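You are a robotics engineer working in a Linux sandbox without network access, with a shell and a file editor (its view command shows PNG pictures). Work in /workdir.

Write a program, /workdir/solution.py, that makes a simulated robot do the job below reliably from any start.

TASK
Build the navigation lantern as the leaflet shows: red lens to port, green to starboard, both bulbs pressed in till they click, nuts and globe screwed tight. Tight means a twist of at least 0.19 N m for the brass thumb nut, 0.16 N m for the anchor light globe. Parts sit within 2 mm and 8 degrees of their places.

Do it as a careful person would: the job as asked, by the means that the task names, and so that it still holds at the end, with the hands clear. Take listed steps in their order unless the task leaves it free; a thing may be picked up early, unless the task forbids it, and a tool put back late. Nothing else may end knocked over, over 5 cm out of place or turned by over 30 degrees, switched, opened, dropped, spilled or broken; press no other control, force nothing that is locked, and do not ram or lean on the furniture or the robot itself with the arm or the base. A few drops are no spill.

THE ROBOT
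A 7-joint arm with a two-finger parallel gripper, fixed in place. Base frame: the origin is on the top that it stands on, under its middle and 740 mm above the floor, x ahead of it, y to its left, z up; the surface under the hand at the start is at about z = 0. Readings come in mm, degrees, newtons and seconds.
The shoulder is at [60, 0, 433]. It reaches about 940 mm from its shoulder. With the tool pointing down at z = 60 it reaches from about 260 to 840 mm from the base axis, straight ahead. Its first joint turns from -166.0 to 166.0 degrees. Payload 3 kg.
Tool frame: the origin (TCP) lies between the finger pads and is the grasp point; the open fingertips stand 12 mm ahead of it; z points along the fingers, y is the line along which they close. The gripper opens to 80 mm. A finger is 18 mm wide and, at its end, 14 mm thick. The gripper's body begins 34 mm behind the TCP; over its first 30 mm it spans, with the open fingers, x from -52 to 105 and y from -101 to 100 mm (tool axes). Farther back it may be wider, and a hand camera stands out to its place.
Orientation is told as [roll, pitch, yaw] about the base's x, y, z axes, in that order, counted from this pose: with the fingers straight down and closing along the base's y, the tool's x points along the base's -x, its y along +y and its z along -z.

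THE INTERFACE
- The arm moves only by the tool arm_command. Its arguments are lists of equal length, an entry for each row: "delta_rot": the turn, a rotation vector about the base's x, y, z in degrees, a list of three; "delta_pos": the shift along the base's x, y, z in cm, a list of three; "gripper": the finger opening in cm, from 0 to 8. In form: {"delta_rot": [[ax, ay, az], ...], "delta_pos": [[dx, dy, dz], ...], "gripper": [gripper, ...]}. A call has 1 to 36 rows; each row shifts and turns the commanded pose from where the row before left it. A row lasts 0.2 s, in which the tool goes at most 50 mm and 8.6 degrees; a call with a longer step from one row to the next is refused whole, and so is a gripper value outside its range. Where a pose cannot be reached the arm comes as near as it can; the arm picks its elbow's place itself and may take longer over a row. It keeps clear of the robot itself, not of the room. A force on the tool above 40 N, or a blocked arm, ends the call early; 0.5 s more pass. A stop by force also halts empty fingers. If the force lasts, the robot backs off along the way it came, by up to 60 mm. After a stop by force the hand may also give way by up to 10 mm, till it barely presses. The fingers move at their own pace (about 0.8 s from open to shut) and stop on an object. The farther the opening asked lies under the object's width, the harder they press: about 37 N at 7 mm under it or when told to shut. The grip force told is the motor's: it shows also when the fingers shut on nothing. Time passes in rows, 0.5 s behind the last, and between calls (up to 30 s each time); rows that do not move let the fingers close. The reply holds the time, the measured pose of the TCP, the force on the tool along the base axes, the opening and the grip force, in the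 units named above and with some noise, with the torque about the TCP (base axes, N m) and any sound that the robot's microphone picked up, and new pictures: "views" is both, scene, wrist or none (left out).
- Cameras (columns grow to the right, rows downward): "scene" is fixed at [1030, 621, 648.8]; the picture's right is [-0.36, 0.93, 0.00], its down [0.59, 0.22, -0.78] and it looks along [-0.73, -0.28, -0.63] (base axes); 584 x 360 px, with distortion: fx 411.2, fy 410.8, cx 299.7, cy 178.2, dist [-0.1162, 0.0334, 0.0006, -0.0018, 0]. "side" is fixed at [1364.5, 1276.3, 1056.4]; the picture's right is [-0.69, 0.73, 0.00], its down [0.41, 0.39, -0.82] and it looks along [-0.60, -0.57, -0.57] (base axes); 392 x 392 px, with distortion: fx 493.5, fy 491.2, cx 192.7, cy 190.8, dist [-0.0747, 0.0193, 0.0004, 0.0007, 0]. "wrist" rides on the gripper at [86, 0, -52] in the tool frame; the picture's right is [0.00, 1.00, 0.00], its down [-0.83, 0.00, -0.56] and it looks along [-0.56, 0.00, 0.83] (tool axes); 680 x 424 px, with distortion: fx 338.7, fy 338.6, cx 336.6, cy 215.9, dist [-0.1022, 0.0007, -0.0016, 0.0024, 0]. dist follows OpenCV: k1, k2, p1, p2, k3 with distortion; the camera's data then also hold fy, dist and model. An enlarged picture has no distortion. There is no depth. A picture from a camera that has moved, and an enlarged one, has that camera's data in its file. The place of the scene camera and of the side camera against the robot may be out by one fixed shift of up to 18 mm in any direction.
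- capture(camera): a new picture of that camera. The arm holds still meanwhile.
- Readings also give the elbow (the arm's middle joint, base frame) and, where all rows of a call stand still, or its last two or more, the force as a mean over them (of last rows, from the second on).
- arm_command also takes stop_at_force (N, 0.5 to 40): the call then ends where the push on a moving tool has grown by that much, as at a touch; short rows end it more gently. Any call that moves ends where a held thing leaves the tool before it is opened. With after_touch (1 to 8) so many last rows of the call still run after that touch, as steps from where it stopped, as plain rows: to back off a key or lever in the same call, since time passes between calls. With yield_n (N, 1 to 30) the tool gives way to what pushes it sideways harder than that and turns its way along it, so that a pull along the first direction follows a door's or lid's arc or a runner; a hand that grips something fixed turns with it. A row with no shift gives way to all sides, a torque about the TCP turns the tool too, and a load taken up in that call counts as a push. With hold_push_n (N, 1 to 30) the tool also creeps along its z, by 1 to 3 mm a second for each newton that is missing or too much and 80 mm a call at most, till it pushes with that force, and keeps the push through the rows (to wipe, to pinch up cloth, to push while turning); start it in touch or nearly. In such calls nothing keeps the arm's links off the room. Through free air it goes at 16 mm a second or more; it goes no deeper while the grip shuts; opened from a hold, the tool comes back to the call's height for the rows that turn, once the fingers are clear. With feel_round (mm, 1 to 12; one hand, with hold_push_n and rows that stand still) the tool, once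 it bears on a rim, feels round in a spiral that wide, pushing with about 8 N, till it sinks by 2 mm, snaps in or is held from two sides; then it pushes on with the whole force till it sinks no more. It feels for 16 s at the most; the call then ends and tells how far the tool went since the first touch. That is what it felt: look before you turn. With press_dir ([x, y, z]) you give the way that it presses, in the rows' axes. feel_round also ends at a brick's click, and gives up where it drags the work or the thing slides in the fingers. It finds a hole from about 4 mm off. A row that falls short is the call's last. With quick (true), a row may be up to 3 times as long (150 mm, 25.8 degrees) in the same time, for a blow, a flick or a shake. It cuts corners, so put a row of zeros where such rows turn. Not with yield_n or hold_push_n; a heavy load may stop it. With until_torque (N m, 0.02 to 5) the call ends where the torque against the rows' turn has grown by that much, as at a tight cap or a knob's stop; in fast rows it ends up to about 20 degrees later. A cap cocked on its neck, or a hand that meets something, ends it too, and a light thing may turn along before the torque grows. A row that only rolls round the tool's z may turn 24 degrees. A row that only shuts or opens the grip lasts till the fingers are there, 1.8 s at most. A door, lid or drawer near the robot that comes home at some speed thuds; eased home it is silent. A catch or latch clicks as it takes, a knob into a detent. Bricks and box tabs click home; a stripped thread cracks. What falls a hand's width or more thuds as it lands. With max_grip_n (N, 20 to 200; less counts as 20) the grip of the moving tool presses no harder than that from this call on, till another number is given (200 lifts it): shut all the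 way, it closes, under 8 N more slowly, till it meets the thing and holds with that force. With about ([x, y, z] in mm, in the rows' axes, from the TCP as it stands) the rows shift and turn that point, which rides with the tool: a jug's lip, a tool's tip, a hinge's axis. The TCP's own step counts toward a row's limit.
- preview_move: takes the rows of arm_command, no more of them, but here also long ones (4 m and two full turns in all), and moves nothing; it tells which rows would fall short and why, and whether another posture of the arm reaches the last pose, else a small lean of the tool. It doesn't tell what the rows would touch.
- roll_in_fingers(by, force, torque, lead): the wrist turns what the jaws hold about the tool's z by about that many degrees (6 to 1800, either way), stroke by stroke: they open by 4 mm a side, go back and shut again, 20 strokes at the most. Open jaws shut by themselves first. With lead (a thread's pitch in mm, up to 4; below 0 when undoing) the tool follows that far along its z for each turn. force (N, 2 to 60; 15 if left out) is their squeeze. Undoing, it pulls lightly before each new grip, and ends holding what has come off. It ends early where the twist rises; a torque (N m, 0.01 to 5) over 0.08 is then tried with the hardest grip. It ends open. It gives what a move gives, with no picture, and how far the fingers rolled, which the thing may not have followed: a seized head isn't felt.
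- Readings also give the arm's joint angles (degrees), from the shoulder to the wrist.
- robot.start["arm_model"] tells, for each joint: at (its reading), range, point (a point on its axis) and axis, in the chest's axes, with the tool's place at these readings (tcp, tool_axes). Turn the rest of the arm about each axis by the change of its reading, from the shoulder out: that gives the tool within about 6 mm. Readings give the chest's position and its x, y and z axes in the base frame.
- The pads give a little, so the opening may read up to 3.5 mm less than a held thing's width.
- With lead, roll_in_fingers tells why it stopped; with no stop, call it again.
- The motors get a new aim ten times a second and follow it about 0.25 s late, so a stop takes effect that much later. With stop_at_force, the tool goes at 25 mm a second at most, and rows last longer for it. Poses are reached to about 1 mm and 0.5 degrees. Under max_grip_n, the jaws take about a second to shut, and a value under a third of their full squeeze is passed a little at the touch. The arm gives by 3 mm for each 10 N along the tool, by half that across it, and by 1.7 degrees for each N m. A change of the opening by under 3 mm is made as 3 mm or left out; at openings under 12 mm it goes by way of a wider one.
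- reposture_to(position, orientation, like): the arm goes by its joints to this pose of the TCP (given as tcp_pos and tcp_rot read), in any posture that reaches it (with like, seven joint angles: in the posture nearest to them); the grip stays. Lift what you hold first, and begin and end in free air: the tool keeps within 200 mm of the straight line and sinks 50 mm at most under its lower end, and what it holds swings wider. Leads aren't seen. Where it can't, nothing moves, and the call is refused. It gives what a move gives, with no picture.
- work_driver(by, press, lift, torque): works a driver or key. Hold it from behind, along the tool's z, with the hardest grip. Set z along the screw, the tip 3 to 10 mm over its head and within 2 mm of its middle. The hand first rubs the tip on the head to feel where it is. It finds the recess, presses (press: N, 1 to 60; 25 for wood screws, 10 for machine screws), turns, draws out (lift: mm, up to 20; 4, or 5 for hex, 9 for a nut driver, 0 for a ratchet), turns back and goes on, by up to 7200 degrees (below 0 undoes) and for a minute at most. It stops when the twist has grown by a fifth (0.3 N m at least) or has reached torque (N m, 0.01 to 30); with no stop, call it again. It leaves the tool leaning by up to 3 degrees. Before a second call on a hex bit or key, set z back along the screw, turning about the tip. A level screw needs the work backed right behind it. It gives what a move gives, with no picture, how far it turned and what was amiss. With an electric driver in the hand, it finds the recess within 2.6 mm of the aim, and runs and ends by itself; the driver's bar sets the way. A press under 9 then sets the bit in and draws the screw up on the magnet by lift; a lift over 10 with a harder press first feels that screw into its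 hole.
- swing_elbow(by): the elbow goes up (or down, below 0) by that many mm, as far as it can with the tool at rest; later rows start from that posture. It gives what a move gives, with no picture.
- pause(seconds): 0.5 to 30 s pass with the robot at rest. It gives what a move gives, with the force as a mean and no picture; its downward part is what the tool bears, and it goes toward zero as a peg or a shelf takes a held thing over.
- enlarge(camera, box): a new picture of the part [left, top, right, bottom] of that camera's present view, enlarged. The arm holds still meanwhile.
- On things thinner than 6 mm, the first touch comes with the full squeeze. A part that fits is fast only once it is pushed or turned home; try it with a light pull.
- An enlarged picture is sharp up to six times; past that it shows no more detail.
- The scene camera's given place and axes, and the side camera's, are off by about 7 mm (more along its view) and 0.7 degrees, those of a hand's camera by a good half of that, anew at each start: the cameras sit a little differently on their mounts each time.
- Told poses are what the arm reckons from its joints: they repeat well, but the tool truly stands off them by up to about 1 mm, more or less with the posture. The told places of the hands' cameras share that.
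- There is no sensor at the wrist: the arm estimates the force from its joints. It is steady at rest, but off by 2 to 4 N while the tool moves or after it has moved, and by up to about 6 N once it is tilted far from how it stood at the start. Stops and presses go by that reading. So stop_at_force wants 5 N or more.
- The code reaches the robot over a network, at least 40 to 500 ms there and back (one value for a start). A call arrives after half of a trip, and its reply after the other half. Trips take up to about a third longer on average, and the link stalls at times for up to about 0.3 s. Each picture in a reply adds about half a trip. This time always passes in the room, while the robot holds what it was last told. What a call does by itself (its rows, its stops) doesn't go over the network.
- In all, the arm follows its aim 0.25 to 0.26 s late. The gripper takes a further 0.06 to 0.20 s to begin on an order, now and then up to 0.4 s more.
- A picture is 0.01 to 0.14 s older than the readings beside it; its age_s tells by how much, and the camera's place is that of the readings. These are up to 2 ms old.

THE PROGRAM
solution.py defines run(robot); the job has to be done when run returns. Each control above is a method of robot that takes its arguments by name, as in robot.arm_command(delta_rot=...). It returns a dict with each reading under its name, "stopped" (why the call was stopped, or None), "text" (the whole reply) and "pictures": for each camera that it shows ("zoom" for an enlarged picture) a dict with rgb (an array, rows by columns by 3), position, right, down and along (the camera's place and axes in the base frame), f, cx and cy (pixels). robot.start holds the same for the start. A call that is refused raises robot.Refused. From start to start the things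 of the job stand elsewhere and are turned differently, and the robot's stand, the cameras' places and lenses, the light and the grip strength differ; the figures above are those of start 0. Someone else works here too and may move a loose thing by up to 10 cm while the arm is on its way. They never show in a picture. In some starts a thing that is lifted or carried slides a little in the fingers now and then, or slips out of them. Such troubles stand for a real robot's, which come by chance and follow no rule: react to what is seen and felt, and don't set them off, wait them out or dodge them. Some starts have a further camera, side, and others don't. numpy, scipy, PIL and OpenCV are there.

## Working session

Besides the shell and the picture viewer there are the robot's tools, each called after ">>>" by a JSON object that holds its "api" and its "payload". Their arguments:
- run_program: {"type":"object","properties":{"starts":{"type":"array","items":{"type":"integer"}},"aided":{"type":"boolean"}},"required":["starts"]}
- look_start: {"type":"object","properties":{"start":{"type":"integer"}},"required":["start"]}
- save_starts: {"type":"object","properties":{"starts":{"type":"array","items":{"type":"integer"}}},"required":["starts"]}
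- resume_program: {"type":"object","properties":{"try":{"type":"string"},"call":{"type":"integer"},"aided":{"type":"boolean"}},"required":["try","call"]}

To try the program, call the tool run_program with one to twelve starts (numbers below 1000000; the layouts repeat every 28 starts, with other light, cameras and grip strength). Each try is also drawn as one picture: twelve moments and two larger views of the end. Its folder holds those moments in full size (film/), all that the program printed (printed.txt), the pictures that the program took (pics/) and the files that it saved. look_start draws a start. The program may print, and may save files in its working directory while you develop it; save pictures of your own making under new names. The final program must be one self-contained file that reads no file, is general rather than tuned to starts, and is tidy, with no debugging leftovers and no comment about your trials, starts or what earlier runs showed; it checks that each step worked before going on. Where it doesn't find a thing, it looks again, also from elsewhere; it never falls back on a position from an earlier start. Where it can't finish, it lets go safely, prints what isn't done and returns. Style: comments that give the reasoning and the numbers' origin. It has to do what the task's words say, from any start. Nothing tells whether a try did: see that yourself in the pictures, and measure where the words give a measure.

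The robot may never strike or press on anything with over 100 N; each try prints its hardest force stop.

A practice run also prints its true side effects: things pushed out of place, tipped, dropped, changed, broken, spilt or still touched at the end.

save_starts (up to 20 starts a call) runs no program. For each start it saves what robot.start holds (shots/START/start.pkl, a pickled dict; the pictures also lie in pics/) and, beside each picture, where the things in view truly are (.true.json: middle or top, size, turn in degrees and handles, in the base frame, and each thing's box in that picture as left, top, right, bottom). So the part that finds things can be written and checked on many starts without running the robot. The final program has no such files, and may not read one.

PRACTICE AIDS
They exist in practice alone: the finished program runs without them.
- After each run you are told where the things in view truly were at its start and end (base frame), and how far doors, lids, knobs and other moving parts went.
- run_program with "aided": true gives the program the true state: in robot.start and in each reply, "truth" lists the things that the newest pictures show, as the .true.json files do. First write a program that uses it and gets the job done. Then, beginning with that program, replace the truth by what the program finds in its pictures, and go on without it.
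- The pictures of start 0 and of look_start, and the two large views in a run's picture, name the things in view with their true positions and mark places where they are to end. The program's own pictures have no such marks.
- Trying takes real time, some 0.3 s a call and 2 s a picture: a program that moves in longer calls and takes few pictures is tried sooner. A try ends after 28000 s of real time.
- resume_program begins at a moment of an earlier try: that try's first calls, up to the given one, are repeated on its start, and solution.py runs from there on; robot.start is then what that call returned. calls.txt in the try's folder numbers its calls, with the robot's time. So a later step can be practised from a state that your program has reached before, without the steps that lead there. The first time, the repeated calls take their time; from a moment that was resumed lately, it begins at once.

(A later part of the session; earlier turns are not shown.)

```bash
cd /workdir && cat src/70_hand.py src/80_job.py src/90_run.py
```

```text
# ---------------------------------------------------------------------------------------------
# Taking parts, carrying them and putting them in
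# ---------------------------------------------------------------------------------------------

GRIP = 30  # N: enough to push a part home, and short of the full squeeze
TOUCH = 8  # N: twice what the force reading errs while the arm moves


def apart(A, B, point=(0, 0, 0)):
    """How far two poses carry a point apart, and by how many degrees they differ."""
    return np.linalg.norm(carry(A, point) - carry(B, point)), np.linalg.norm(rotvec(inv(A) @ B))


def near(A, B, mm, degrees, point=(0, 0, 0)):
    return np.less(apart(A, B, point), (mm, degrees)).all()


class Hand(Bench):
    """Moves parts. held is the part in the fingers, with its pose in the tool's frame.

    A planner takes the ground, a kind, its pose and the possible picks, and gives a carry or None.
    """

    def __init__(self, robot):
        super().__init__(robot)
        self.held, self.held_width = None, 0.0

    def toward(self, seats):
        return lambda ground, kind, T, picks: choose_carry(self.chain, ground, self.foot, kind, T,
                                                           seats, picks)

    def away_from(self, point, distance):
        def planner(ground, kind, T, picks):
            spots, cost = free_spots(self.chain, ground, self.foot, carry(T, kind.shape.middle))
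            cost = cost + 10 * (np.linalg.norm((spots - point)[:, :2], axis=1) < distance)
            return next((option for rest in range(len(kind.rests)) for option in
                         set_downs(self.chain, ground, kind, picks, rest, spots, cost)), None)
        return planner

    def plan(self, part, planner, without=()):
        """A carry for a loose part, by a square grasp if there is one, and not one that failed."""
        ground = self.ground([part, *without])
        for askew in ((), (-15, 15, -30, 30, -45, 45)):
            picks = [p for p in list_picks(self.chain, ground, part.kind, part.T, askew)
                     if not any(near(part.T @ p.reach, T, 8, 20) for T in self.failed)]
            plan = picks and planner(ground, part.kind, part.T, picks)
            if plan:
                return plan
        return None

    def rise(self, by=HOVER):
        arm = self.arm
        if not arm.along(column(self.chain, arm.aim, arm.joints)[0][:int(by / 15) + 1], 20):
            raise Trouble(f"stopped on the way up: {arm.stopped}")

    def sink(self, T, q, slow, force=TOUCH):
        """Comes straight down to T, slowly for the last few mm; False if it touched on the way."""
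        arm = self.arm
        way = [U for U in column(self.chain, T, q)[0][:0:-1]
               if T[2, 3] + slow < U[2, 3] < arm.aim[2, 3] - 5]
        # The arm stops a quarter of a second late: at 1.5 mm a row that adds only 6 N.
        poses = arm.legs([arm.aim, *way, raised(T, slow)], 5) + arm.between(raised(T, slow), T, 1.5)
        return arm.follow(poses, stop_at_force=force)

    def approach(self, part, planner, plan):
        """Brings the hand over a part and looks again; gives the part and the carry for it."""
        kind = part.kind
        for _ in range(4):
            self.travel(*above(self.chain, part.T @ plan.reach, plan.pick_q, HOVER), self.ground())
            self.open_wide()
            former, self.lost = part, part.middle()
            found = self.notice(self.look(around(former.middle(), kind.shape.radius + 25)), former)
            if former in self.loose:
                return former, plan
            found = [p for p in found if p.kind is kind and apart(p.T, former.T, kind.shape.middle)[0] < 30]
            if not found:
                break
            part = found[0]
            if kind.turned:
                part.T = part.T @ pose(R=turn(Z, heading((inv(part.T) @ former.T)[:3, 0])))
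            if near(part.T, former.T, 3, 6, kind.shape.middle):
                return part, plan
            part.T = kind.levelled(part.T)
            plan = self.plan(part, planner)
            if plan is None:
                break
        raise Trouble(f"the {kind.name} is no longer as it was seen")

    def take(self, part, planner, plan):
        """Grips a loose part and lifts it; gives the carry."""
        arm = self.arm
        part, plan = self.approach(part, planner, plan)
        reach = part.T @ plan.reach
        self.failed.append(reach)
        arm.grip(plan.opening)
        self.sink(raised(reach, -1.5 * plan.touch), plan.pick_q, 6 if plan.touch else 1)
        if arm.tool[2, 3] - reach[2, 3] > 3 or arm.short:
            raise Trouble(f"the hand was stopped on its way down to the {part.kind.name}")
        arm.grip(0, max_grip_n=GRIP)
        if abs(arm.width - plan.width) > 3:
            arm.grip(plan.opening)
            raise Trouble(f"the fingers did not shut on the {part.kind.name}")
        self.failed.pop()
        self.loose.remove(part)
        self.held, self.held_width, self.lost = Part(part.kind, inv(plan.grasp)), arm.width, None
        self.rise()
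        return plan

    def holding(self):
        return self.held is not None and self.arm.width > max(2, 0.6 * self.held_width)

    def still_held(self):
        if not self.holding():
            raise Trouble(f"the {self.held.kind.name} has left the fingers")

    def inspect(self):
        """Measures how the held part sits in the fingers."""
        self.still_held()
        shape, T = self.held.kind.shape, self.held.T
        view = self.look(around(carry(self.arm.tool @ T, shape.middle), shape.radius + 5))

        def fit(start, spread, reach):
            sighting = self.sighting(view, shape, lambda x: view.tool @ twist(x) @ start)
            x = settle([sighting], spread, reach)
            return twist(x) @ start, sighting.support * min(1, sighting.seen / 60)

        # The pads centre the part and square it; it is free to slide along them and to swing.
        best = fit(T, [2, 0.7, 1, 0.3, 2, 1], 3)
        if best[1] < 0.8:
            down = -view.tool[2, :3] * (1, 0, 1)
            slid = max((fit(pose(down * by, turn(Y, swing)) @ T, [3, 0.7, 3, 1, 6, 3], 5)
                        for by in (0, 4, 8) for swing in range(-24, 25, 12)), key=lambda f: f[1])
            if slid[1] > best[1] + 0.12:
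                best = slid
        if best[1] > 0.55:
            self.held.T = best[0]
        return best[1]

    def replan(self, planner):
        """A carry for the held part as it sits in the fingers now."""
        kind, grasp = self.held.kind, inv(self.held.T)
        final = kind.fits(grasp, self.held_width)
        pick = Carry(0, grasp, grasp, 0, self.held_width, False, self.arm.joints, final)
        state = self.ground(), kind, self.arm.aim @ self.held.T, [pick]
        plan = planner(*state) or self.away_from(self.foot[:3, 3], 0)(*state)
        if plan is None:
            raise Trouble(f"no place to put the {kind.name} down")
        return plan

    def bring(self, planner, plan):
        """Carries the held part over its target; gives the carry as it stands by then."""
        kind, ground = self.held.kind, self.ground()
        self.inspect()
        for _ in range(4):
            if plan is None or not near(inv(plan.grasp), self.held.T, 4, 6):
                plan = self.replan(planner)
            # Its lower end stays 14 mm over all that is near its way down.
            cloud = carry(plan.target, kind.cloud)
            rise = ground.height(cloud, 14).max() + 14 - cloud[:, 2].min()
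            self.travel(*above(self.chain, plan.put, plan.put_q, max(rise, 30)), ground,
                        carry(self.held.T, kind.cloud[::4]))
            self.inspect()
            if near(inv(plan.grasp), self.held.T, 4, 6):
                return plan
        raise Trouble(f"the {kind.name} keeps sliding in the fingers")

    def let_go(self):
        self.arm.grip(release_for(self.held_width))
        self.held = None

    def set_down(self, plan):
        """Lowers the held part till it touches the board, and leaves it there."""
        arm, kind = self.arm, self.held.kind
        tool = plan.target @ inv(self.held.T) if plan.target[2, 2] > 0.9 else plan.put
        self.sink(raised(tool, -4), plan.put_q, 9, 6)
        self.still_held()
        if arm.tool[2, 3] - tool[2, 3] > 5:
            raise Trouble(f"the {kind.name} met something above the board")
        self.let_go()
        self.loose.append(Part(kind, plan.target))
        self.rise()

    def make_room(self, part, planner):
        """Sets aside the neighbour that keeps the hand from a part, the tallest first."""
        others = [p for p in self.loose if 0 < np.linalg.norm(p.middle() - part.middle()) < 230]
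        others.sort(key=lambda p: -p.middle()[2])
        aside = self.away_from(part.middle(), 230)
        for other in others if self.plan(part, planner, others) else []:
            plan = self.plan(other, aside)
            if plan and (other is others[-1] or self.plan(part, planner, [other])):
                return self.set_down(self.bring(aside, self.take(other, aside, plan)))
        self.failed.append(pose(part.middle()))
        raise Trouble(f"the hand can't get at the {part.kind.name}")

    def fetch(self, kind, seats):
        """Brings a part of this kind over one of the seats, held so that it can go in."""
        planner = self.toward(seats)
        for _ in range(7):
            part = self.find(kind)
            plan = self.plan(part, planner)
            if plan is None:
                self.make_room(part, planner)
                continue
            plan = self.bring(planner, self.take(part, planner, plan))
            if plan.final:
                return plan
            self.set_down(plan)
        raise Trouble(f"the {kind.name} never came to stand where it can be taken")

    def steer(self, T):
        """Comes down to T till the arm reads it within 0.3 mm sideways; gives the aim's offset.

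        The joints stick a little, and come to rest otherwise after each small move up and down.
        """
        arm, offset = self.arm, np.zeros(3)
        for _ in range(4):
            miss = (arm.tool - T)[:3, 3] * (1, 1, 0)
            if np.linalg.norm(miss) < 0.3:
                break
            offset -= 0.5 * miss
            arm.follow([shifted(T, offset + 4 * Z), shifted(T, offset + 2 * Z), shifted(T, offset)])
        return offset

    def put_in(self, plan, entry, home, feel=False):
        """Lowers the held part into its seat; gives the tool's pose for the part fully home.

        The part meets the seat's rim entry mm above that pose, and is in when under home mm.
        With feel, it has to be felt held from the sides as well.
        """
        arm, kind, top = self.arm, self.held.kind, self.arm.aim[2, 3]
        for _ in range(3):
            foot = self.foot_in(self.look(), [(kind.shape, arm.tool @ self.held.T)])
            tool = foot @ inv(self.foot) @ plan.target @ inv(self.held.T)
            over, offset = raised(tool, entry + 3), 0
            arm.line(raised(tool, top - tool[2, 3]))
            if arm.line(over, 5, stop_at_force=TOUCH):
                offset = self.steer(over)
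                arm.line(shifted(tool, offset - 3 * Z), 1.5, stop_at_force=TOUCH)
            felt = not feel
            for _ in range(3):
                self.still_held()
                height = arm.tool[2, 3] - tool[2, 3]
                if height < home and felt:
                    return shifted(arm.tool, -height * Z)
                arm.follow([arm.aim] * 2, hold_push_n=TOUCH, feel_round=2.5)
                felt = felt or "sank" in (arm.stopped or "")
                if arm.tool[2, 3] - tool[2, 3] > max(home, height - 1.5):
                    break
            arm.line(raised(arm.aim, top - arm.aim[2, 3]), 10)
            self.inspect()
        raise Trouble(f"the {kind.name} does not go into its place")

    def recover(self):
        """After a trouble: frees the hand, and sets down what it still holds."""
        arm = self.arm
        if self.held and not self.holding():
            self.held, self.lost = None, np.r_[arm.tool[:2, 3], 20]
        if arm.aim[2, 3] < STUD_TOP + HOVER:
            self.rise()
        if self.held:
            self.notice(self.look(), hiding=[(self.held.kind.shape, arm.tool @ self.held.T)])
            aside = self.away_from(arm.tool[:3, 3], 50)
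            self.set_down(self.bring(aside, None))

    def withdraw(self):
        self.recover()
        self.rise(150)
# ---------------------------------------------------------------------------------------------
# The leaflet's steps
# ---------------------------------------------------------------------------------------------

# The task asks for 0.19 and 0.16 N m, and the torque reading errs by up to 0.1 N m.
TWIST = 0.35
NUT_PITCH, GLOBE_PITCH = 1.0, 3.0
# The seventh joint turns from -209 to 119 degrees: a stroke uses most of that.
STROKE_FROM, STROKE = -185.0, 280.0


def any_way_round(T):
    return [T @ pose(R=turn(Z, a)) for a in range(0, 360, 15)]


class Job(Hand):
    """Seats are given in the foot's frame."""

    def attempt(self, action, *arguments):
        """Does something, and after a trouble clears up and begins it again."""
        for tries in range(6):
            try:
                if tries:
                    self.recover()
                action(*arguments)
                return True
            except (Trouble, self.robot.Refused) as trouble:
                print("Trouble:", trouble)
        return False

    def leave(self, plan):
        """Lets go of a part that is in its seat, and counts it to the lantern."""
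        part = Part(self.held.kind, plan.target)
        self.let_go()
        self.mounted.append(part)
        self.rise(45)
        return part

    def sits(self, part):
        """Looks at a part on the lantern: how far it is from its seat, in mm and degrees."""
        shape = part.kind.shape
        view = self.look(around(part.middle(), shape.radius + 12))
        others = [(s, T) for s, T in self.lantern() if T is not part.T]
        T, support = max((self.fit([view], shape, raised(part.T, by), [1, 1, 2, 2, 2, 2], 3, others)
                          for by in (0, 4, 8)), key=lambda f: f[1])
        return T, support

    def slot_in(self, kind, seat, entry, home):
        plan = self.fetch(kind, self.foot @ seat[None])
        self.put_in(plan, entry, home)
        self.sits(self.leave(plan))

    def press_in(self, kind, seat):
        """Sets a bulb into its socket and presses it, harder each time, till it clicks."""
        arm = self.arm
        plan = self.fetch(kind, self.foot @ any_way_round(seat))
        arm.sounds.clear()
        home = self.put_in(plan, 13, 8)
        for force in (24, 30, 37):
            if "snap" in arm.sounds:
                break
            # The arm gives by 0.3 mm to the newton, so the aim has to lie that far under the seat.
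            arm.line(raised(home, -0.3 * force - 3), 1, stop_at_force=force, max_grip_n=force + 8)
            if not arm.stopped:
                arm.line(raised(arm.tool, 0.3 * arm.force[2]))
            self.still_held()
        if "snap" not in arm.sounds:
            raise Trouble(f"the {kind.name} does not click")
        self.sits(self.leave(plan))

    def over(self, point):
        """Goes 30 mm above a point on the lantern, with the fingers straight down."""
        T = np.array(any_way_round(pose(carry(self.foot, point) + 30 * Z, FINGERS_DOWN)))
        q, room = self.chain.solve(T)
        best = np.argmin(abs(q - self.arm.joints).max(1) + 100 * np.maximum(0, 5 - room))
        self.travel(T[best], q[best], self.ground())
        self.open_wide()

    def nut_gap(self, stud):
        """How far a nut stands above the deck, and the deck's pose, as this view has them."""
        deck = self.foot_in(self.look()) @ pose([0, 0, DECK_SEAT])
        view = self.look(np.vstack([around(carry(deck @ stud, [0, 0, 12]), 25), around(deck[:3, 3], 45)]))
        fits = []
        for gap in (0, 2.5, 5, 7.5):
            def nut(x):
                return deck @ twist(x[:6]) @ stud @ pose([0, 0, DECK_TOP - DECK_SEAT + gap + x[6]])

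            sightings = [self.sighting(view, DECK, lambda x: deck @ twist(x[:6]), [(NUT, nut(np.zeros(7)))]),
                         self.sighting(view, NUT, nut)]
            x = settle(sightings, [0.5, 0.5, 0.7, 1, 1, 0.5, 2], 3)
            fits.append((sightings[1].support, gap + x[6], deck @ twist(x[:6])))
        support, gap, deck = max(fits, key=lambda f: f[0])
        return support, gap, deck

    def onto_nut(self, stud):
        """Measures a nut's gap and lowers the open fingers round it; gives the gap."""
        arm = self.arm
        # From 17 mm over the deck the pads cover the knurl all the way down the stud.
        point = stud[:3, 3] + (DECK_TOP + 17) * Z
        self.over(point)
        support, gap, deck = self.nut_gap(stud)
        if support < 0.6:
            raise Trouble("no nut is to be seen on the stud")
        return gap, pose(carry(deck, point - DECK_SEAT * Z), arm.aim[:3, :3])

    def stroke(self, T, pitch, opening):
        """Winds the open hand back, grips, bears down by the stroke's share of the pitch, turns."""
        arm = self.arm
        back = STROKE_FROM - arm.joints[6] + heading((inv(T) @ arm.aim)[:3, 0])

        def rolled(start, by, sunk):
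            # A row that only rolls may turn 24 degrees.
            n = int(abs(by) / 23) + 1
            return [raised(T, -sunk) @ pose(R=turn(Z, start + by * k / n)) for k in range(1, n + 1)]

        sunk = pitch * STROKE / 360
        now = heading((inv(T) @ arm.aim)[:3, 0])
        wind = rolled(now, STROKE_FROM - arm.joints[6], 0)
        poses = [raised(arm.aim, T[2, 3] - arm.aim[2, 3])] + wind + [wind[-1], raised(wind[-1], -sunk)]
        poses += rolled(back, STROKE, sunk)
        poses.append(poses[-1])
        shut = len(poses) - len(wind) - 2
        if not arm.follow(poses, [opening] * (1 + len(wind)) + [0] * shut + [opening], max_grip_n=20):
            arm.grip(opening)
            return False
        return True

    def run_down(self, stud):
        """Spins a nut down to just over the deck: tightened alone, it would tip the deck."""
        for _ in range(6):
            gap, T = self.onto_nut(stud)
            if gap < 1.4:
                return
            self.arm.grip(34)
            if not self.arm.line(T, 5, stop_at_force=TOUCH):
                raise Trouble("the fingers don't get round the nut")
            for _ in range(round((gap - 0.8) / (NUT_PITCH * STROKE / 360))):
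                if not self.stroke(T, NUT_PITCH, 34):
                    break
        raise Trouble("the nut does not run down its stud")

    def start_nut(self, stud):
        plan = self.fetch(THUMB_NUT, self.foot @ any_way_round(raised(stud, DECK_TOP)))
        self.put_in(plan, 11, 10, feel=True)
        self.leave(plan)

    def tighten_nut(self, stud):
        arm, firm = self.arm, False
        for _ in range(5):
            gap, T = self.onto_nut(stud)
            if firm and gap < 0.8:
                return
            arm.grip(34, max_grip_n=200)
            if not arm.line(T, 5, stop_at_force=TOUCH):
                raise Trouble("the fingers don't get round the nut")
            firm = arm.tighten(360 * max(gap, 0) / NUT_PITCH + 360, NUT_PITCH, TWIST)
        raise Trouble("the nut does not get tight")

    def start_globe(self):
        plan = self.fetch(ANCHOR_GLOBE, self.foot @ any_way_round(pose([0, 0, DECK_TOP])))
        self.put_in(plan, 13, 11, feel=True)
        self.leave(plan)

    def tighten_globe(self):
        arm, globe, firm = self.arm, self.mounted[-1], False
        for _ in range(5):
            self.over([0, 0, DECK_TOP + 65])
            T, support = self.sits(globe)
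            gap = (T - globe.T)[2, 3]
            if firm and gap < 2:
                return
            arm.grip(64, max_grip_n=200)
            if not arm.line(pose(carry(T, [0, 0, 45]), arm.aim[:3, :3]), 5, stop_at_force=TOUCH):
                raise Trouble("the fingers don't get round the globe")
            firm = arm.tighten(360 * max(gap, 0) / GLOBE_PITCH + 360, GLOBE_PITCH, TWIST)
        raise Trouble("the globe does not get tight")

    def steps(self):
        """What the leaflet shows, in its order."""
        def lens(bearing):
            return pose([0, 0, FLOOR], turn(Z, bearing))

        places = ("bow", "port", "starboard")
        slot = RIM - FLOOR, 4
        yield "find the lantern's foot and its parts", self.orient
        yield "press the large bulb in", self.press_in, LARGE_BULB, pose([0, 0, FLOOR])
        yield "set the port screen in", self.slot_in, LIGHT_SCREEN, SLOTS[1], *slot
        yield "set the starboard screen in", self.slot_in, LIGHT_SCREEN, SLOTS[2], *slot
        yield "set the red lens in to port", self.slot_in, RED_LENS, lens(SECTOR / 2), *slot
        yield "set the green lens in to starboard", self.slot_in, GREEN_LENS, lens(-SECTOR / 2), *slot
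        yield "set the stern lens in", self.slot_in, STERN_LENS, lens(180), *slot
        yield "put the deck on", self.slot_in, LANTERN_DECK, pose([0, 0, DECK_SEAT]), 16, 3
        for place, stud in zip(places, STUDS):
            yield f"put the {place} nut on", self.start_nut, stud
            yield f"run the {place} nut down", self.run_down, stud
        for again in ("", " again, as the deck has settled"):
            for place, stud in zip(places, STUDS):
                yield f"tighten the {place} nut{again}", self.tighten_nut, stud
        yield "press the small bulb in", self.press_in, SMALL_BULB, pose([0, 0, DECK_TOP])
        yield "put the globe on", self.start_globe
        yield "screw the globe tight", self.tighten_globe
def run(robot):
    job = Job(robot)
    steps = list(job.steps())
    while steps and job.attempt(*steps[0][1:]):
        print("Done:", steps.pop(0)[0])
    if steps:
        print("Not done:", "; ".join(step[0] for step in steps))
    job.attempt(job.withdraw)
```

```bash
cd /workdir && cat build.py tmp/hooks.py src/dev_log.py tmp/dev.py trc; cat tmp/cal3.py tmp/cal7.py; ls runs | tail -30
```

```text
import sys,glob
# python build.py -> final; python build.py "dev_run(robot, stop=3)" -> dev build
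main=sys.argv[1] if len(sys.argv)>1 else None
files=sorted(glob.glob('/workdir/src/[0-9]*.py'))
if main: files+=['/workdir/src/dev_log.py','/workdir/tmp/hooks.py']+sys.argv[2:]
text='\n\n\n'.join(open(f).read().strip('\n') for f in files)+'\n'
if main: text+='def run(robot):\n    '+main+'\n'
open('/workdir/solution.py','w').write(text); compile(text,'solution.py','exec')
print(len(text.split('\n')),'lines')
# dev hooks: logging, overlays, state save/restore
import os
def _overlay(view,items,gam=0.6):
    im=(255*(view.rgb/255.)**gam).astype(np.uint8)[...,::-1].copy()
    for shape,T in items:
        Tc=inv(view.camera)@T
        try: P,al,rim=visible_edges(view,shape,Tc,count=250)
        except Exception: continue
        for (u,v),r in zip(view.pixels(carry(Tc,P)),rim): im[int(round(v)),int(round(u))]=(0,0,255) if r else (255,255,0)
    return im
def _snap(b,name,items): cv2.imwrite('o%04d_%s.jpg'%(b.robot.n,name.replace(' ','_')),_overlay(b.last,items),[1,92])
def _wrap(cls,name):
    def deco(f):
        old=getattr(cls,name); setattr(cls,name,lambda self,*a,**k: f(old,self,*a,**k))
    return deco
def _f(v): return str(np.round(v,1).tolist()).replace(' ','')
@_wrap(Bench,'look')
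def _(old,b,*a,**k): b.last=old(b,*a,**k); return b.last
@_wrap(Bench,'notice')
def _(old,b,view,*a,**k):
    t=time.process_time(); was=list(b.loose); r=old(b,view,*a,**k); last,b.last=b.last,view
    b.robot.say('notice %.1fs'%(time.process_time()-t),['%s r%d %s s%.1f'%(p.kind.name,p.kind.rest_of(p.T),_f(p.middle()),p.sharp) for p in r],'gone',[p.kind.name for p in was if p not in b.loose])
    _snap(b,'notice%d'%(id(view)%997),[(p.kind.shape,p.T) for p in b.loose]); b.last=last; return r
@_wrap(Bench,'foot_in')
def _(old,b,view,*a):
    F=old(b,view,*a); b.robot.say('foot',np.round(untwist(inv(b.foot)@F),2)); return F
@_wrap(Hand,'plan')
def _(old,b,part,*a):
    t=time.process_time(); c=old(b,part,*a)
    b.robot.say('plan %.1fs'%(time.process_time()-t),part.kind.name,c and 'cost %.1f final %s w%.0f o%.0f T%d tilt %.0f>%.0f to %s r%d'%(c.cost,c.final,c.width,c.opening,c.touch,angle((part.T@c.reach)[:3,2],-Z),angle(c.put[:3,2],-Z),_f(c.target[:3,3]),part.kind.rest_of(c.target))); return c
@_wrap(Hand,'replan')
def _(old,b,*a):
    c=old(b,*a); b.robot.say('REPLAN',c.final,_f(c.target[:3,3])); return c
@_wrap(Hand,'inspect')
def _(old,b):
    T=b.held.T; s=old(b); b.robot.say('inhand',b.held.kind.name,'%.2f'%s,np.round(untwist(b.held.T@inv(T)),1),'w',b.arm.width)
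    _snap(b,'hand',[(b.held.kind.shape,b.last.tool@b.held.T)]); return s
@_wrap(Hand,'put_in')
def _(old,b,*a,**k):
    n=b.robot.n; T=old(b,*a,**k); b.robot.say('put_in',b.held.kind.name,'height %.1f'%(b.arm.tool-T)[2,3],'calls',b.robot.n-n); return T
@_wrap(Job,'sits')
def _(old,b,part):
    r=old(b,part); b.robot.say('sits',part.kind.name,'%.2f'%r[1],np.round(untwist(inv(part.T)@r[0]),1)); _snap(b,'sits',[(part.kind.shape,r[0])]); return r
@_wrap(Job,'nut_gap')
def _(old,b,stud):
    r=old(b,stud); b.robot.say('gap %.2f sup %.2f'%(r[1],r[0]),np.round(untwist(inv(b.foot)@r[2]),1)); _snap(b,'gap',[(DECK,r[2]),(NUT,r[2]@stud@pose([0,0,5+r[1]]))]); return r
_print=print
def print(*a,**k):
    _print(*a,**k)
    if 'file' not in k and SPY: SPY[0].say('>>',*a)
SPY=[]
def save_state(b,k):
    pk=lambda L:[(p.kind.name,p.T,p.sharp) for p in L]
    st=dict(mount=b.mount,foot=b.foot,leaf=b.leaflet[1],khaki=b.khaki,on_tool=b.on_tool,aim=b.arm.aim,opening=b.arm.opening,loose=pk(b.loose),mounted=pk(b.mounted),call=b.robot.n,k=k,start=b.robot.start0)
    pickle.dump(st,open('state%02d.pkl'%k,'wb')); b.robot.say('STATE',k,'call',b.robot.n)
def load_state(robot,path):
    st=pickle.load(open(path,'rb')); now=robot.start; robot.start=robot.start0=st['start']; b=Job(robot); b.arm.note(now); robot.n=st['call']; K={k.name:k for k in KINDS}
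    b.mount,b.foot,b.khaki,b.on_tool,b.arm.aim,b.arm.opening=[st[k] for k in('mount','foot','khaki','on_tool','aim','opening')]; b.leaflet=leaflet_room(3),st['leaf']
    b.loose,b.mounted=[[Part(K[n],T,None,s) for n,T,s in st[x]] for x in('loose','mounted')]
    return b,st['k']
def dev_run(robot,stop=99,resume=None,skip=(),then=None):
    robot=Spy(robot); SPY.append(robot); robot.start0=dict(robot.start,pictures={'wrist':robot.start['pictures']['wrist']}) if not resume else None; t0=time.time()
    job,k=load_state(robot,resume) if resume else (Job(robot),0)
    steps=list(job.steps())
    while k<min(stop,len(steps)):
        if k not in skip:
            if not job.attempt(*steps[k][1:]): print('NOT DONE',k,steps[k][0]); break
            robot.say('DONE',k,steps[k][0],'t%.0f real %.0f'%(job.arm.reply['time'],time.time()-t0))
        k+=1; save_state(job,k)
    else: print('reached',k,'t%.0f real %.0f calls %d'%(job.arm.reply['time'],time.time()-t0,robot.n))
    if then: then(job)
    job.attempt(job.withdraw)
import pickle, time, traceback
np.set_printoptions(precision=2, suppress=True, linewidth=200)
class Spy:
    """dev only: records all calls"""
    def __init__(self, robot):
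        self._r = robot; self.start = robot.start; self.Refused = robot.Refused; self.log = [('start', {}, robot.start)]
        self._f = open('trace.txt', 'w'); self._p = open('log.pkl', 'wb'); pickle.dump(self.log[0], self._p); self.n = 0
    def say(self, *a):
        print('   #', *a, file=self._f, flush=True)
    def __getattr__(self, name):
        fn = getattr(self._r, name)
        def call(**kw):
            self.n += 1
            short = {k: v for k, v in kw.items() if k not in ('delta_pos', 'delta_rot', 'gripper', 'like')}
            for k in ('position', 'orientation', 'box'):
                if k in short: short[k] = np.round(short[k], 1).tolist()
            if 'delta_pos' in kw:
                short = dict(n=len(kw['gripper']), d=np.round(np.sum(kw['delta_pos'], 0) * 10, 1).tolist(), r=np.round(np.sum(kw['delta_rot'], 0), 1).tolist(), g=round(kw['gripper'][-1] * 10, 1), **short)
            try: r = fn(**kw)
            except Exception as e:
                print(self.n, name, short, 'REFUSED', e, file=self._f, flush=True); pickle.dump((name, kw, None), self._p); raise
            known = ('time', 'tcp_pos', 'tcp_rot', 'wrist_force', 'wrist_torque', 'width', 'grasp_force', 'joint angles', 'elbow', 'chest position', 'chest axes', 'text', 'pictures', 'truth', 'stopped', "joints allow a turn about the tool's z of")
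            extra = [l for l in r['text'].split('\n') if l.split(':')[0] not in known and not l.startswith(('zoom', 'wrist', 'scene', 'side', 'picture'))]
            s = ''
            if 'tcp_pos' in r and name not in ('enlarge', 'capture'): s = 't%.0f p%s r%s F%s M%s w%s g%s' % (r['time'], r['tcp_pos'], r['tcp_rot'], r['wrist_force'], r['wrist_torque'], r['width'], r['grasp_force'])
            print(self.n, name, str(short).replace("'", '').replace(', ', ','), '->', s.replace(', ', ','), r['stopped'] or '', ' | '.join(extra), file=self._f, flush=True)
            r2 = dict(r)
            if 'pictures' in r2: r2['pictures'] = {k: dict(v, rgb=cv2.imencode('.png', v['rgb'])[1]) for k, v in r2['pictures'].items()}
            pickle.dump((name, kw, r2), self._p); self._p.flush()
            return r
        return call
import pickle,sys,glob,time
for f in sorted(glob.glob('/workdir/src/[0-8]*.py')): exec(compile(open(f).read(),f,'exec'))
np.set_printoptions(precision=2,suppress=True,linewidth=170)
def overlay(view,items,gam=0.6,up=1):
    im=(255*(view.rgb/255.)**gam).astype(np.uint8)[...,::-1].copy()
    if up>1: im=cv2.resize(im,None,fx=up,fy=up,interpolation=cv2.INTER_CUBIC)
    for shape,Tc in items:
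        try: P,al,rim=visible_edges(view,shape,Tc,count=500)
        except Exception as e: print(e); continue
        uv=(view.pixels(carry(Tc,P))+.5)*up-.5
        for (u,v),r in zip(uv,rim): im[min(int(round(v)),im.shape[0]-1),min(int(round(u)),im.shape[1]-1)]=(0,0,255) if r else (255,255,0)
    return im
def montage(ims,n,out='/workdir/tmp/m.png',labels=None,size=(680,424)):
    cs=[]
    for i,im in enumerate(ims):
        s=min(size[0]/im.shape[1],size[1]/im.shape[0])
        if abs(s-1)>.01: im=cv2.resize(im,(int(im.shape[1]*s),int(im.shape[0]*s)),interpolation=cv2.INTER_AREA if s<1 else cv2.INTER_CUBIC)
        c=np.zeros((size[1],size[0],3),np.uint8); c[:im.shape[0],:im.shape[1]]=im[:size[1],:size[0]]
        if labels: cv2.putText(c,str(labels[i]),(4,14),0,0.45,(255,0,255),1)
        cs.append(c)
    while len(cs)%n: cs.append(np.zeros_like(cs[0]))
    cv2.imwrite(out,np.vstack([np.hstack(cs[i:i+n]) for i in range(0,len(cs),n)]))
def loadlog(run):
    import os
    if not os.path.exists(run): run=sorted(glob.glob('/workdir/runs/*'+run+'*'))[-1]
    out=[]
    with open(run+'/log.pkl','rb') as f:
        while True:
            try: e=pickle.load(f)
            except Exception: break
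            if e[2] and e[0]!='start':
                for v in e[2].get('pictures',{}).values(): v['rgb']=cv2.imdecode(v['rgb'],1)
            out.append(e)
    return out
def gam(rgb,g=.7): return (255*(rgb[...,::-1]/255.)**g).astype(np.uint8)
#!/bin/bash
# tr RUN [from to] : compact trace
f=$(ls -d /workdir/runs/*$1 | tail -1)/trace.txt
sed -e 's/stopped in row \([0-9]*\): the force on the tool changed by as much as was asked.*/STOP@\1/' -e 's/the commanded pose.*//' -e 's/arm_command //' -e 's/reposture_to {[^}]*}/JUMP/' -e 's/ M\[[^]]*\]//' -e 's/enlarge {camera: wrist,box: \([^}]*\)}.*/LOOK \1/' -e 's/mean force: \[[^]]*\]//' -e 's/,r: \[-\?0.0,-\?0.0,-\?0.0\]//' $f | awk -v a=${2:-0} -v b=${3:-99999} '/^[0-9]/{n=$1} n>=a && n<=b' | cut -c1-${W:-230}
exec(open('/workdir/tmp/dev.py').read())
class R_: pass
def views_of(run):
    L=loadlog(run); r=R_(); r.start=L[0][2]; b=Bench(r); d=sorted(glob.glob('/workdir/runs/*'+run))[-1]
    st=pickle.load(open(d+'/state01.pkl','rb')); b.mount,b.foot=st['mount'],st['foot']; V={}
    for i,e in enumerate(L):
        if e[0]=='enlarge': v=View(e[2]['pictures']['zoom'],w); v.camera=v.told@b.mount; v.tool=v.told@inv(b.on_tool); V[i]=v
        elif e[2] and 'width' in e[2]: w=e[2]['width']
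    return b,V
if __name__=='__main__':
  for run in sys.argv[1:]:
    b,V=views_of(run); print(run,'mount',untwist(b.mount),'foot',untwist(b.foot))
    for i,v in V.items():
        if v.f[0]>345: continue
        S=[b.sighting(v,s,lambda x:b.foot@twist(x),b.lantern()) for s in (PLATE,LABELS)]
        x=settle(S,[5,5,5,2,2,2],3); F=b.foot@twist(x)
        e=untwist(inv(v.camera)@b.foot@inv(F)@v.camera)
        print(i,'foot',x,'cam corr',e,[s.seen for s in S],'%.0f'%np.linalg.norm((v.camera-b.foot)[:3,3]))
exec(open('/workdir/tmp/sv.py').read())
from scipy.optimize import least_squares
from scipy.sparse import lil_matrix
names='px0 px1 py pz lx0 lx1 ly0 ly1 lz yo z0 z1 bias sr sz'.split()
G0=np.array([-85,85,100,21,-61,-41,54.5,96.5,0,49,-5,9.5,0,11.5,58.])
def seg(E,n):
    E=np.array(E,float); t=np.linspace(.08,.92,n)[None,:,None]
    return (E[:,:1]*(1-t)+E[:,1:]*t).reshape(-1,3),np.repeat(E[:,1]-E[:,0],n,0)
def rect(x0,x1,y0,y1,z):
    c=[(x0,y0,z),(x1,y0,z),(x1,y1,z),(x0,y1,z)]; return [(c[i-1],c[i]) for i in range(4)]
def model(g):
    px0,px1,py,pz,lx0,lx1,ly0,ly1,lz,yo,z0,z1,bias,sr,sz=g
    A=seg(rect(px0,px1,-py,py,pz),16); B=seg(rect(lx0,lx1,ly0,ly1,pz+lz)+rect(lx0,lx1,-ly1,-ly0,pz+lz),4); E=[]
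    a=np.radians(np.arange(0,360,15)); C=np.c_[sr*np.cos(a),sr*np.sin(a),sz+0*a],np.c_[-np.sin(a),np.cos(a),0*a]
    for s in (1,-1): E+=[((9,s*yo,z0),(9,s*yo,z1)),((-9,s*yo,z0),(9,s*yo,z0)),((9,s*44,z1),(9,s*(yo-1),z1)),((-9,s*44,z0),(-9,s*(yo-3),z0))]
    return [np.vstack(v) for v in zip(A,B,C)],seg(E,5)
runs=[]
for run in SV:
    n,b,V=survey(run); F,_=true_world(truth_of(n)); V=V[:5]; b.calibrate(V,4); runs.append((n,b,V,F))
K=10+15; x=np.r_[G0,np.concatenate([np.r_[untwist(b.mount),untwist(inv(F)@b.foot)[[0,1,2,5]],np.zeros(15)] for n,b,V,F in runs])]; NG=len(G0)
def proj(r,j,x,M,d=0):
    n,b,V,F=runs[r]; u=x[NG+K*r:NG+K*r+K]; v=V[j]; back=inv(v.told@twist(u[:6])); f=shifted(F@twist(np.r_[u[6:9],0,0,u[9]]),u[10+3*j:13+3*j])
    (P,D),(Q,E)=M; return v.pixels(np.vstack([carry(back@f,P+d*D),carry(back@v.tool,Q+d*E)]))
for reach in (8,4,3):
    obs={}; M=model(x[:NG]); nP=len(M[0][0])
    for r,(n,b,V,F) in enumerate(runs):
        for j,v in enumerate(V):
            uv=proj(r,j,x,M); nn=unit(proj(r,j,x,M,.01)-uv)[:,::-1]*(-1,1); o,s=edge_candidates(v,uv[:nP],nn[:nP],3,1); o2,s2=edge_candidates(v,uv[nP:],nn[nP:],reach,1); o=np.r_[o,o2]; s=np.r_[s,s2]
            q=carry(inv(v.camera)@b.foot,M[0][0]); ok=np.ones(len(uv),bool)
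            for sh,T in b.lantern()+[b.hand_in(v)]: ok[:nP]&=~covered(q,carry(inv(v.camera)@T,sh.triangles))
            eye=carry(inv(b.foot),v.camera[:3,3]); P,D=M[0]; outw=np.cross(D,Z); ok[:64]&=((eye-P[:64])*outw[:64]).sum(1)<0; ok[96:120]&=((eye-P[96:])*outw[96:]).sum(1)<0
            at=uv+o*nn; sign=np.sign(v.sample((at+1.5*nn)[None]).sum(-1)-v.sample((at-1.5*nn)[None]).sum(-1))[0]
            obs[r,j]=at,nn,ok&(s[:,0]>20)&v.within(uv,6),sign
    def res_run(r,x,M):
        u=x[NG+K*r:NG+K*r+K]
        return np.concatenate([(((proj(r,j,x,M)-obs[r,j][0])*obs[r,j][1]).sum(1)-x[12]*obs[r,j][3])[obs[r,j][2]]/.4 for j in range(5)]+[u/np.r_[5,5,5,.5,.5,.5,.6,.6,.5,.1,[.35]*15]])
    def res(x): M=model(x[:NG]); return np.concatenate([res_run(r,x,M) for r in range(len(runs))])
    S=lil_matrix((len(res(x)),len(x))); a=0; isp=np.zeros(S.shape[0],bool)
    for r in range(len(runs)): m=len(res_run(r,x,M)); S[a:a+m,:NG]=1; S[a:a+m,NG+K*r:NG+K*r+K]=1; a+=m; isp[a-K:a]=True
    for it in range(4):
        r0=res(x); from scipy.optimize._numdiff import approx_derivative
        J=approx_derivative(res,x,method='2-point',abs_step=1e-3,sparsity=S).toarray(); w=np.where(isp,1,.5/np.sqrt(1+r0**2/2)); H=(J*w[:,None]**2).T@J
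        x=x-np.linalg.solve(H+1e-6*np.eye(len(x)),J.T@(w**2*r0))
    print(' '.join('%s %.2f(%.2f)'%t for t in zip(names,x[:NG],np.sqrt(np.diag(np.linalg.inv(H)))[:NG])),'med',np.median(abs(r0))*.4)
for r,(n,b,V,F) in enumerate(runs): u=x[NG+K*r:NG+K*r+K]; print(n,u[:6],u[6:10],'views',np.abs(u[10:]).max().round(2))
pickle.dump((x,NG,K),open('/workdir/tmp/cal7.pkl','wb'))
008_start20
009_start20
010_start20
011_start20
012_start20
013_start20
014_start20
015_start20
016_start20
017_start20
018_start20
019_start20
020_start20
021_start16
021_start26
021_start7
021_start9
022_start28
022_start30
022_start31
022_start33
022_start41
022_start42
022_start43
022_start46
022_start47
022_start49
023_start0
023_start3
024_start0
```

```bash
cd /workdir && cat tmp/sv.py tmp/truth.py | head -60; sed -e 's/x=x-np.linalg.solve(H+1e-6\*np.eye(len(x)),J.T@(w\*\*2\*r0))/H[[0,1,2],[0,1,2]]+=1e8; x=x-np.linalg.solve(H+1e-6*np.eye(len(x)),J.T@(w**2*r0))/' -e 's/cal7.pkl/cal8.pkl/' tmp/cal7.py > tmp/cal8.py && time python tmp/cal8.py
```

```text
exec(open('/workdir/tmp/dev.py').read()); exec(open('/workdir/tmp/truth.py').read())
import os
SV=sorted(glob.glob('/workdir/runs/02[12]_start*'),key=lambda r:int(r.split('start')[1])%28)
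class R_: pass
def survey(run,cal='cal2.pkl'):
    L=loadlog(run); r=R_(); r.start=L[0][2]; b=Bench(r); n=int(run.split('start')[1])
    b.mount,b.foot=pickle.load(open(run+'/'+(cal if os.path.exists(run+'/'+cal) else 'cal.pkl'),'rb')); V=[]
    for e in L:
        if e[0]=='enlarge': v=View(e[2]['pictures']['zoom'],w); v.camera=v.told@b.mount; v.tool=v.told@inv(b.on_tool); V.append(v)
        elif e[2] and 'width' in e[2]: w=e[2]['width']; tool=told_pose(e[2])
    return n,b,V
def err(kind,T,parts):
    c=[(np.linalg.norm(carry(T,kind.shape.middle)-carry(U,k.shape.middle)),k,U) for k,U in parts]; d,k,U=min(c,key=lambda c:c[0])
    e='' if k is kind else ' WRONG(%s)'%k.name
    if k is kind and bool(kind.rest_of(T))!=bool(kind.rest_of(U)): e+=' REST'
    if k is kind and not kind.turned and not kind.rest_of(U):
        y=np.linalg.norm(rotvec(inv(T)@U))
        if y>8: e+=' yaw%.0f'%y
    if d>4.5: e+=' d%.0f'%d
    return e
import json, glob
KIND={'large lantern bulb':LARGE_BULB,'small lantern bulb':SMALL_BULB,'red side lens':RED_LENS,'green side lens':GREEN_LENS,'white stern lens':STERN_LENS,'light screen':LIGHT_SCREEN,'lantern deck':LANTERN_DECK,'brass thumb nut':THUMB_NUT,'anchor light globe':ANCHOR_GLOBE}
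def truth_of(n):
    out=[]
    for f in sorted(glob.glob(f'/workdir/shots/{n%28}/pics/*.true.json')):
        for t in json.load(open(f))['things']:
            if not any(o['name']==t['name'] and o['centre']==t['centre'] for o in out): out.append(t)
    return out
def true_pose(t):
    k=KIND[t['name']]; x,y,z=t['centre']; lv=9 if t['foot_top_z'][0]>4 else 0
    if t['tilt']>60:
        if 'bulb' in t['name']: return k.resting(1,x,y,9,t['yaw']-90)
        return k.resting(1,x,y,lv,t['yaw'])
    return k.resting(0,x,y,lv,t['yaw']+(90 if 'deck' in t['name'] else 0))
def true_world(things):
    f=[t for t in things if t['name']=='lantern foot']
    if f: foot=pose([*f[0]['centre'][:2],0],turn(Z,f[0]['yaw']+90))
    else: f=[t for t in things if t['name']=='lantern deck']; foot=pose([*f[0]['centre'][:2],0],turn(Z,f[0]['yaw']+90))@pose([-49,200,0])
    l=[t for t in things if t['name']=='lantern leaflet']
    true_world.leaf=pose([*l[0]['centre'][:2],0],turn(Z,l[0]['yaw']+90))@pose([-96.5,0,0]) if l else foot@pose([172,0,0])
    return foot,[(KIND[t['name']],true_pose(t)) for t in things if t['name'] in KIND]
def statics(foot):
    return [carry(foot,f.triangles) for f in (BOARD_BLOCK,PLATE_BLOCK,FOOT,SOCKET,POSTS,PEDESTAL,HOLDERS,BASKET)]+[STAND.triangles,carry(true_world.leaf,leaflet_room(2).triangles)]
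def seats_for(kind,foot,i=0):
    spin=lambda T:[T@pose(R=turn(Z,a)) for a in range(0,360,15)]
    S={LARGE_BULB:spin(pose([0,0,FLOOR])),SMALL_BULB:spin(pose([0,0,DECK_TOP])),LIGHT_SCREEN:[SLOTS[1+i%2]],RED_LENS:[pose([0,0,FLOOR],turn(Z,SECTOR/2))],GREEN_LENS:[pose([0,0,FLOOR],turn(Z,-SECTOR/2))],STERN_LENS:[pose([0,0,FLOOR],turn(Z,180))],LANTERN_DECK:[pose([0,0,DECK_SEAT])],THUMB_NUT:spin(shifted(STUDS[i%3],[0,0,DECK_TOP])),ANCHOR_GLOBE:spin(pose([0,0,DECK_TOP]))}[kind]
    return foot@np.array(S)
ORDER=[LARGE_BULB,LIGHT_SCREEN,LIGHT_SCREEN,RED_LENS,GREEN_LENS,STERN_LENS,LANTERN_DECK,THUMB_NUT,THUMB_NUT,THUMB_NUT,SMALL_BULB,ANCHOR_GLOBE]
px0 -85.00(0.00) px1 85.00(0.00) py 100.00(0.00) pz 19.56(0.28) lx0 -60.90(0.06) lx1 -41.11(0.05) ly0 54.12(0.05) ly1 95.74(0.07) lz 0.85(0.10) yo 48.51(0.06) z0 -5.19(0.23) z1 9.08(0.23) bias 0.02(0.03) sr 11.65(0.05) sz 56.33(0.29) med 0.15925858860692016
px0 -85.00(0.00) px1 85.00(0.00) py 100.00(0.00) pz 19.57(0.28) lx0 -60.80(0.06) lx1 -41.15(0.06) ly0 54.15(0.05) ly1 95.61(0.07) lz 0.84(0.10) yo 48.39(0.06) z0 -5.18(0.23) z1 9.00(0.23) bias -0.03(0.03) sr 11.70(0.05) sz 56.33(0.29) med 0.15857263646143846
px0 -85.00(0.00) px1 85.00(0.00) py 100.00(0.00) pz 19.58(0.28) lx0 -60.77(0.06) lx1 -41.16(0.06) ly0 54.16(0.05) ly1 95.57(0.07) lz 0.83(0.10) yo 48.37(0.06) z0 -5.16(0.23) z1 8.99(0.23) bias -0.04(0.03) sr 11.71(0.05) sz 56.34(0.29) med 0.15959986788009584
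28 [ 6.26  3.38 -3.52  0.49 -0.25  0.5 ] [-0.28 -0.61  0.1   0.01] views 0.52
30 [ 3.62  4.28 -0.6  -0.05 -0.21 -0.55] [-0.21  0.97 -0.15  0.07] views 0.67
31 [-1.83  0.71  3.82 -0.14  0.53 -0.05] [0.45 1.08 0.34 0.07] views 0.39
33 [ 2.41 -0.59  3.84 -0.    0.16  0.27] [-0.06  0.13 -0.65  0.07] views 0.72
7 [-3.31 -1.29 -1.56 -0.35  0.08  0.19] [1.09 1.22 0.49 0.04] views 0.43
9 [-0.32 -0.6  -2.02  0.5   0.01 -0.12] [-0.05 -0.35  0.2   0.08] views 0.39
41 [-4.43  5.89 -0.7   0.08  0.45 -0.92] [ 0.58  0.78 -0.44  0.23] views 0.79
42 [1.91 1.32 6.7  0.08 0.47 0.46] [-0.58 -0.09 -0.21 -0.04] views 0.83
43 [ -0.25  -0.99 -10.38  -0.39   0.33   0.25] [ 0.06  0.27 -0.12  0.04] views 0.21
16 [-5.87 -0.58 -3.95  0.02  0.66 -0.02] [-0.53  0.88 -0.02  0.08] views 0.29
46 [ 0.33  4.53 11.9   0.31 -0.1  -0.27] [-0.29 -0.25  0.21 -0.04] views 0.53
47 [ 0.68  5.99 -1.59  0.18 -0.24 -0.08] [ 0.69 -1.38 -0.13  0.03] views 0.8
49 [-2.36  2.13  0.69  0.35  0.6  -0.28] [ 0.27  0.18  0.23 -0.04] views 0.63
26 [-2.54  4.23 -0.24  0.05  0.68 -0.16] [0.96 0.23 0.14 0.02] views 0.28
real	0m12.497s
user	0m20.780s
sys	0m0.435s
```

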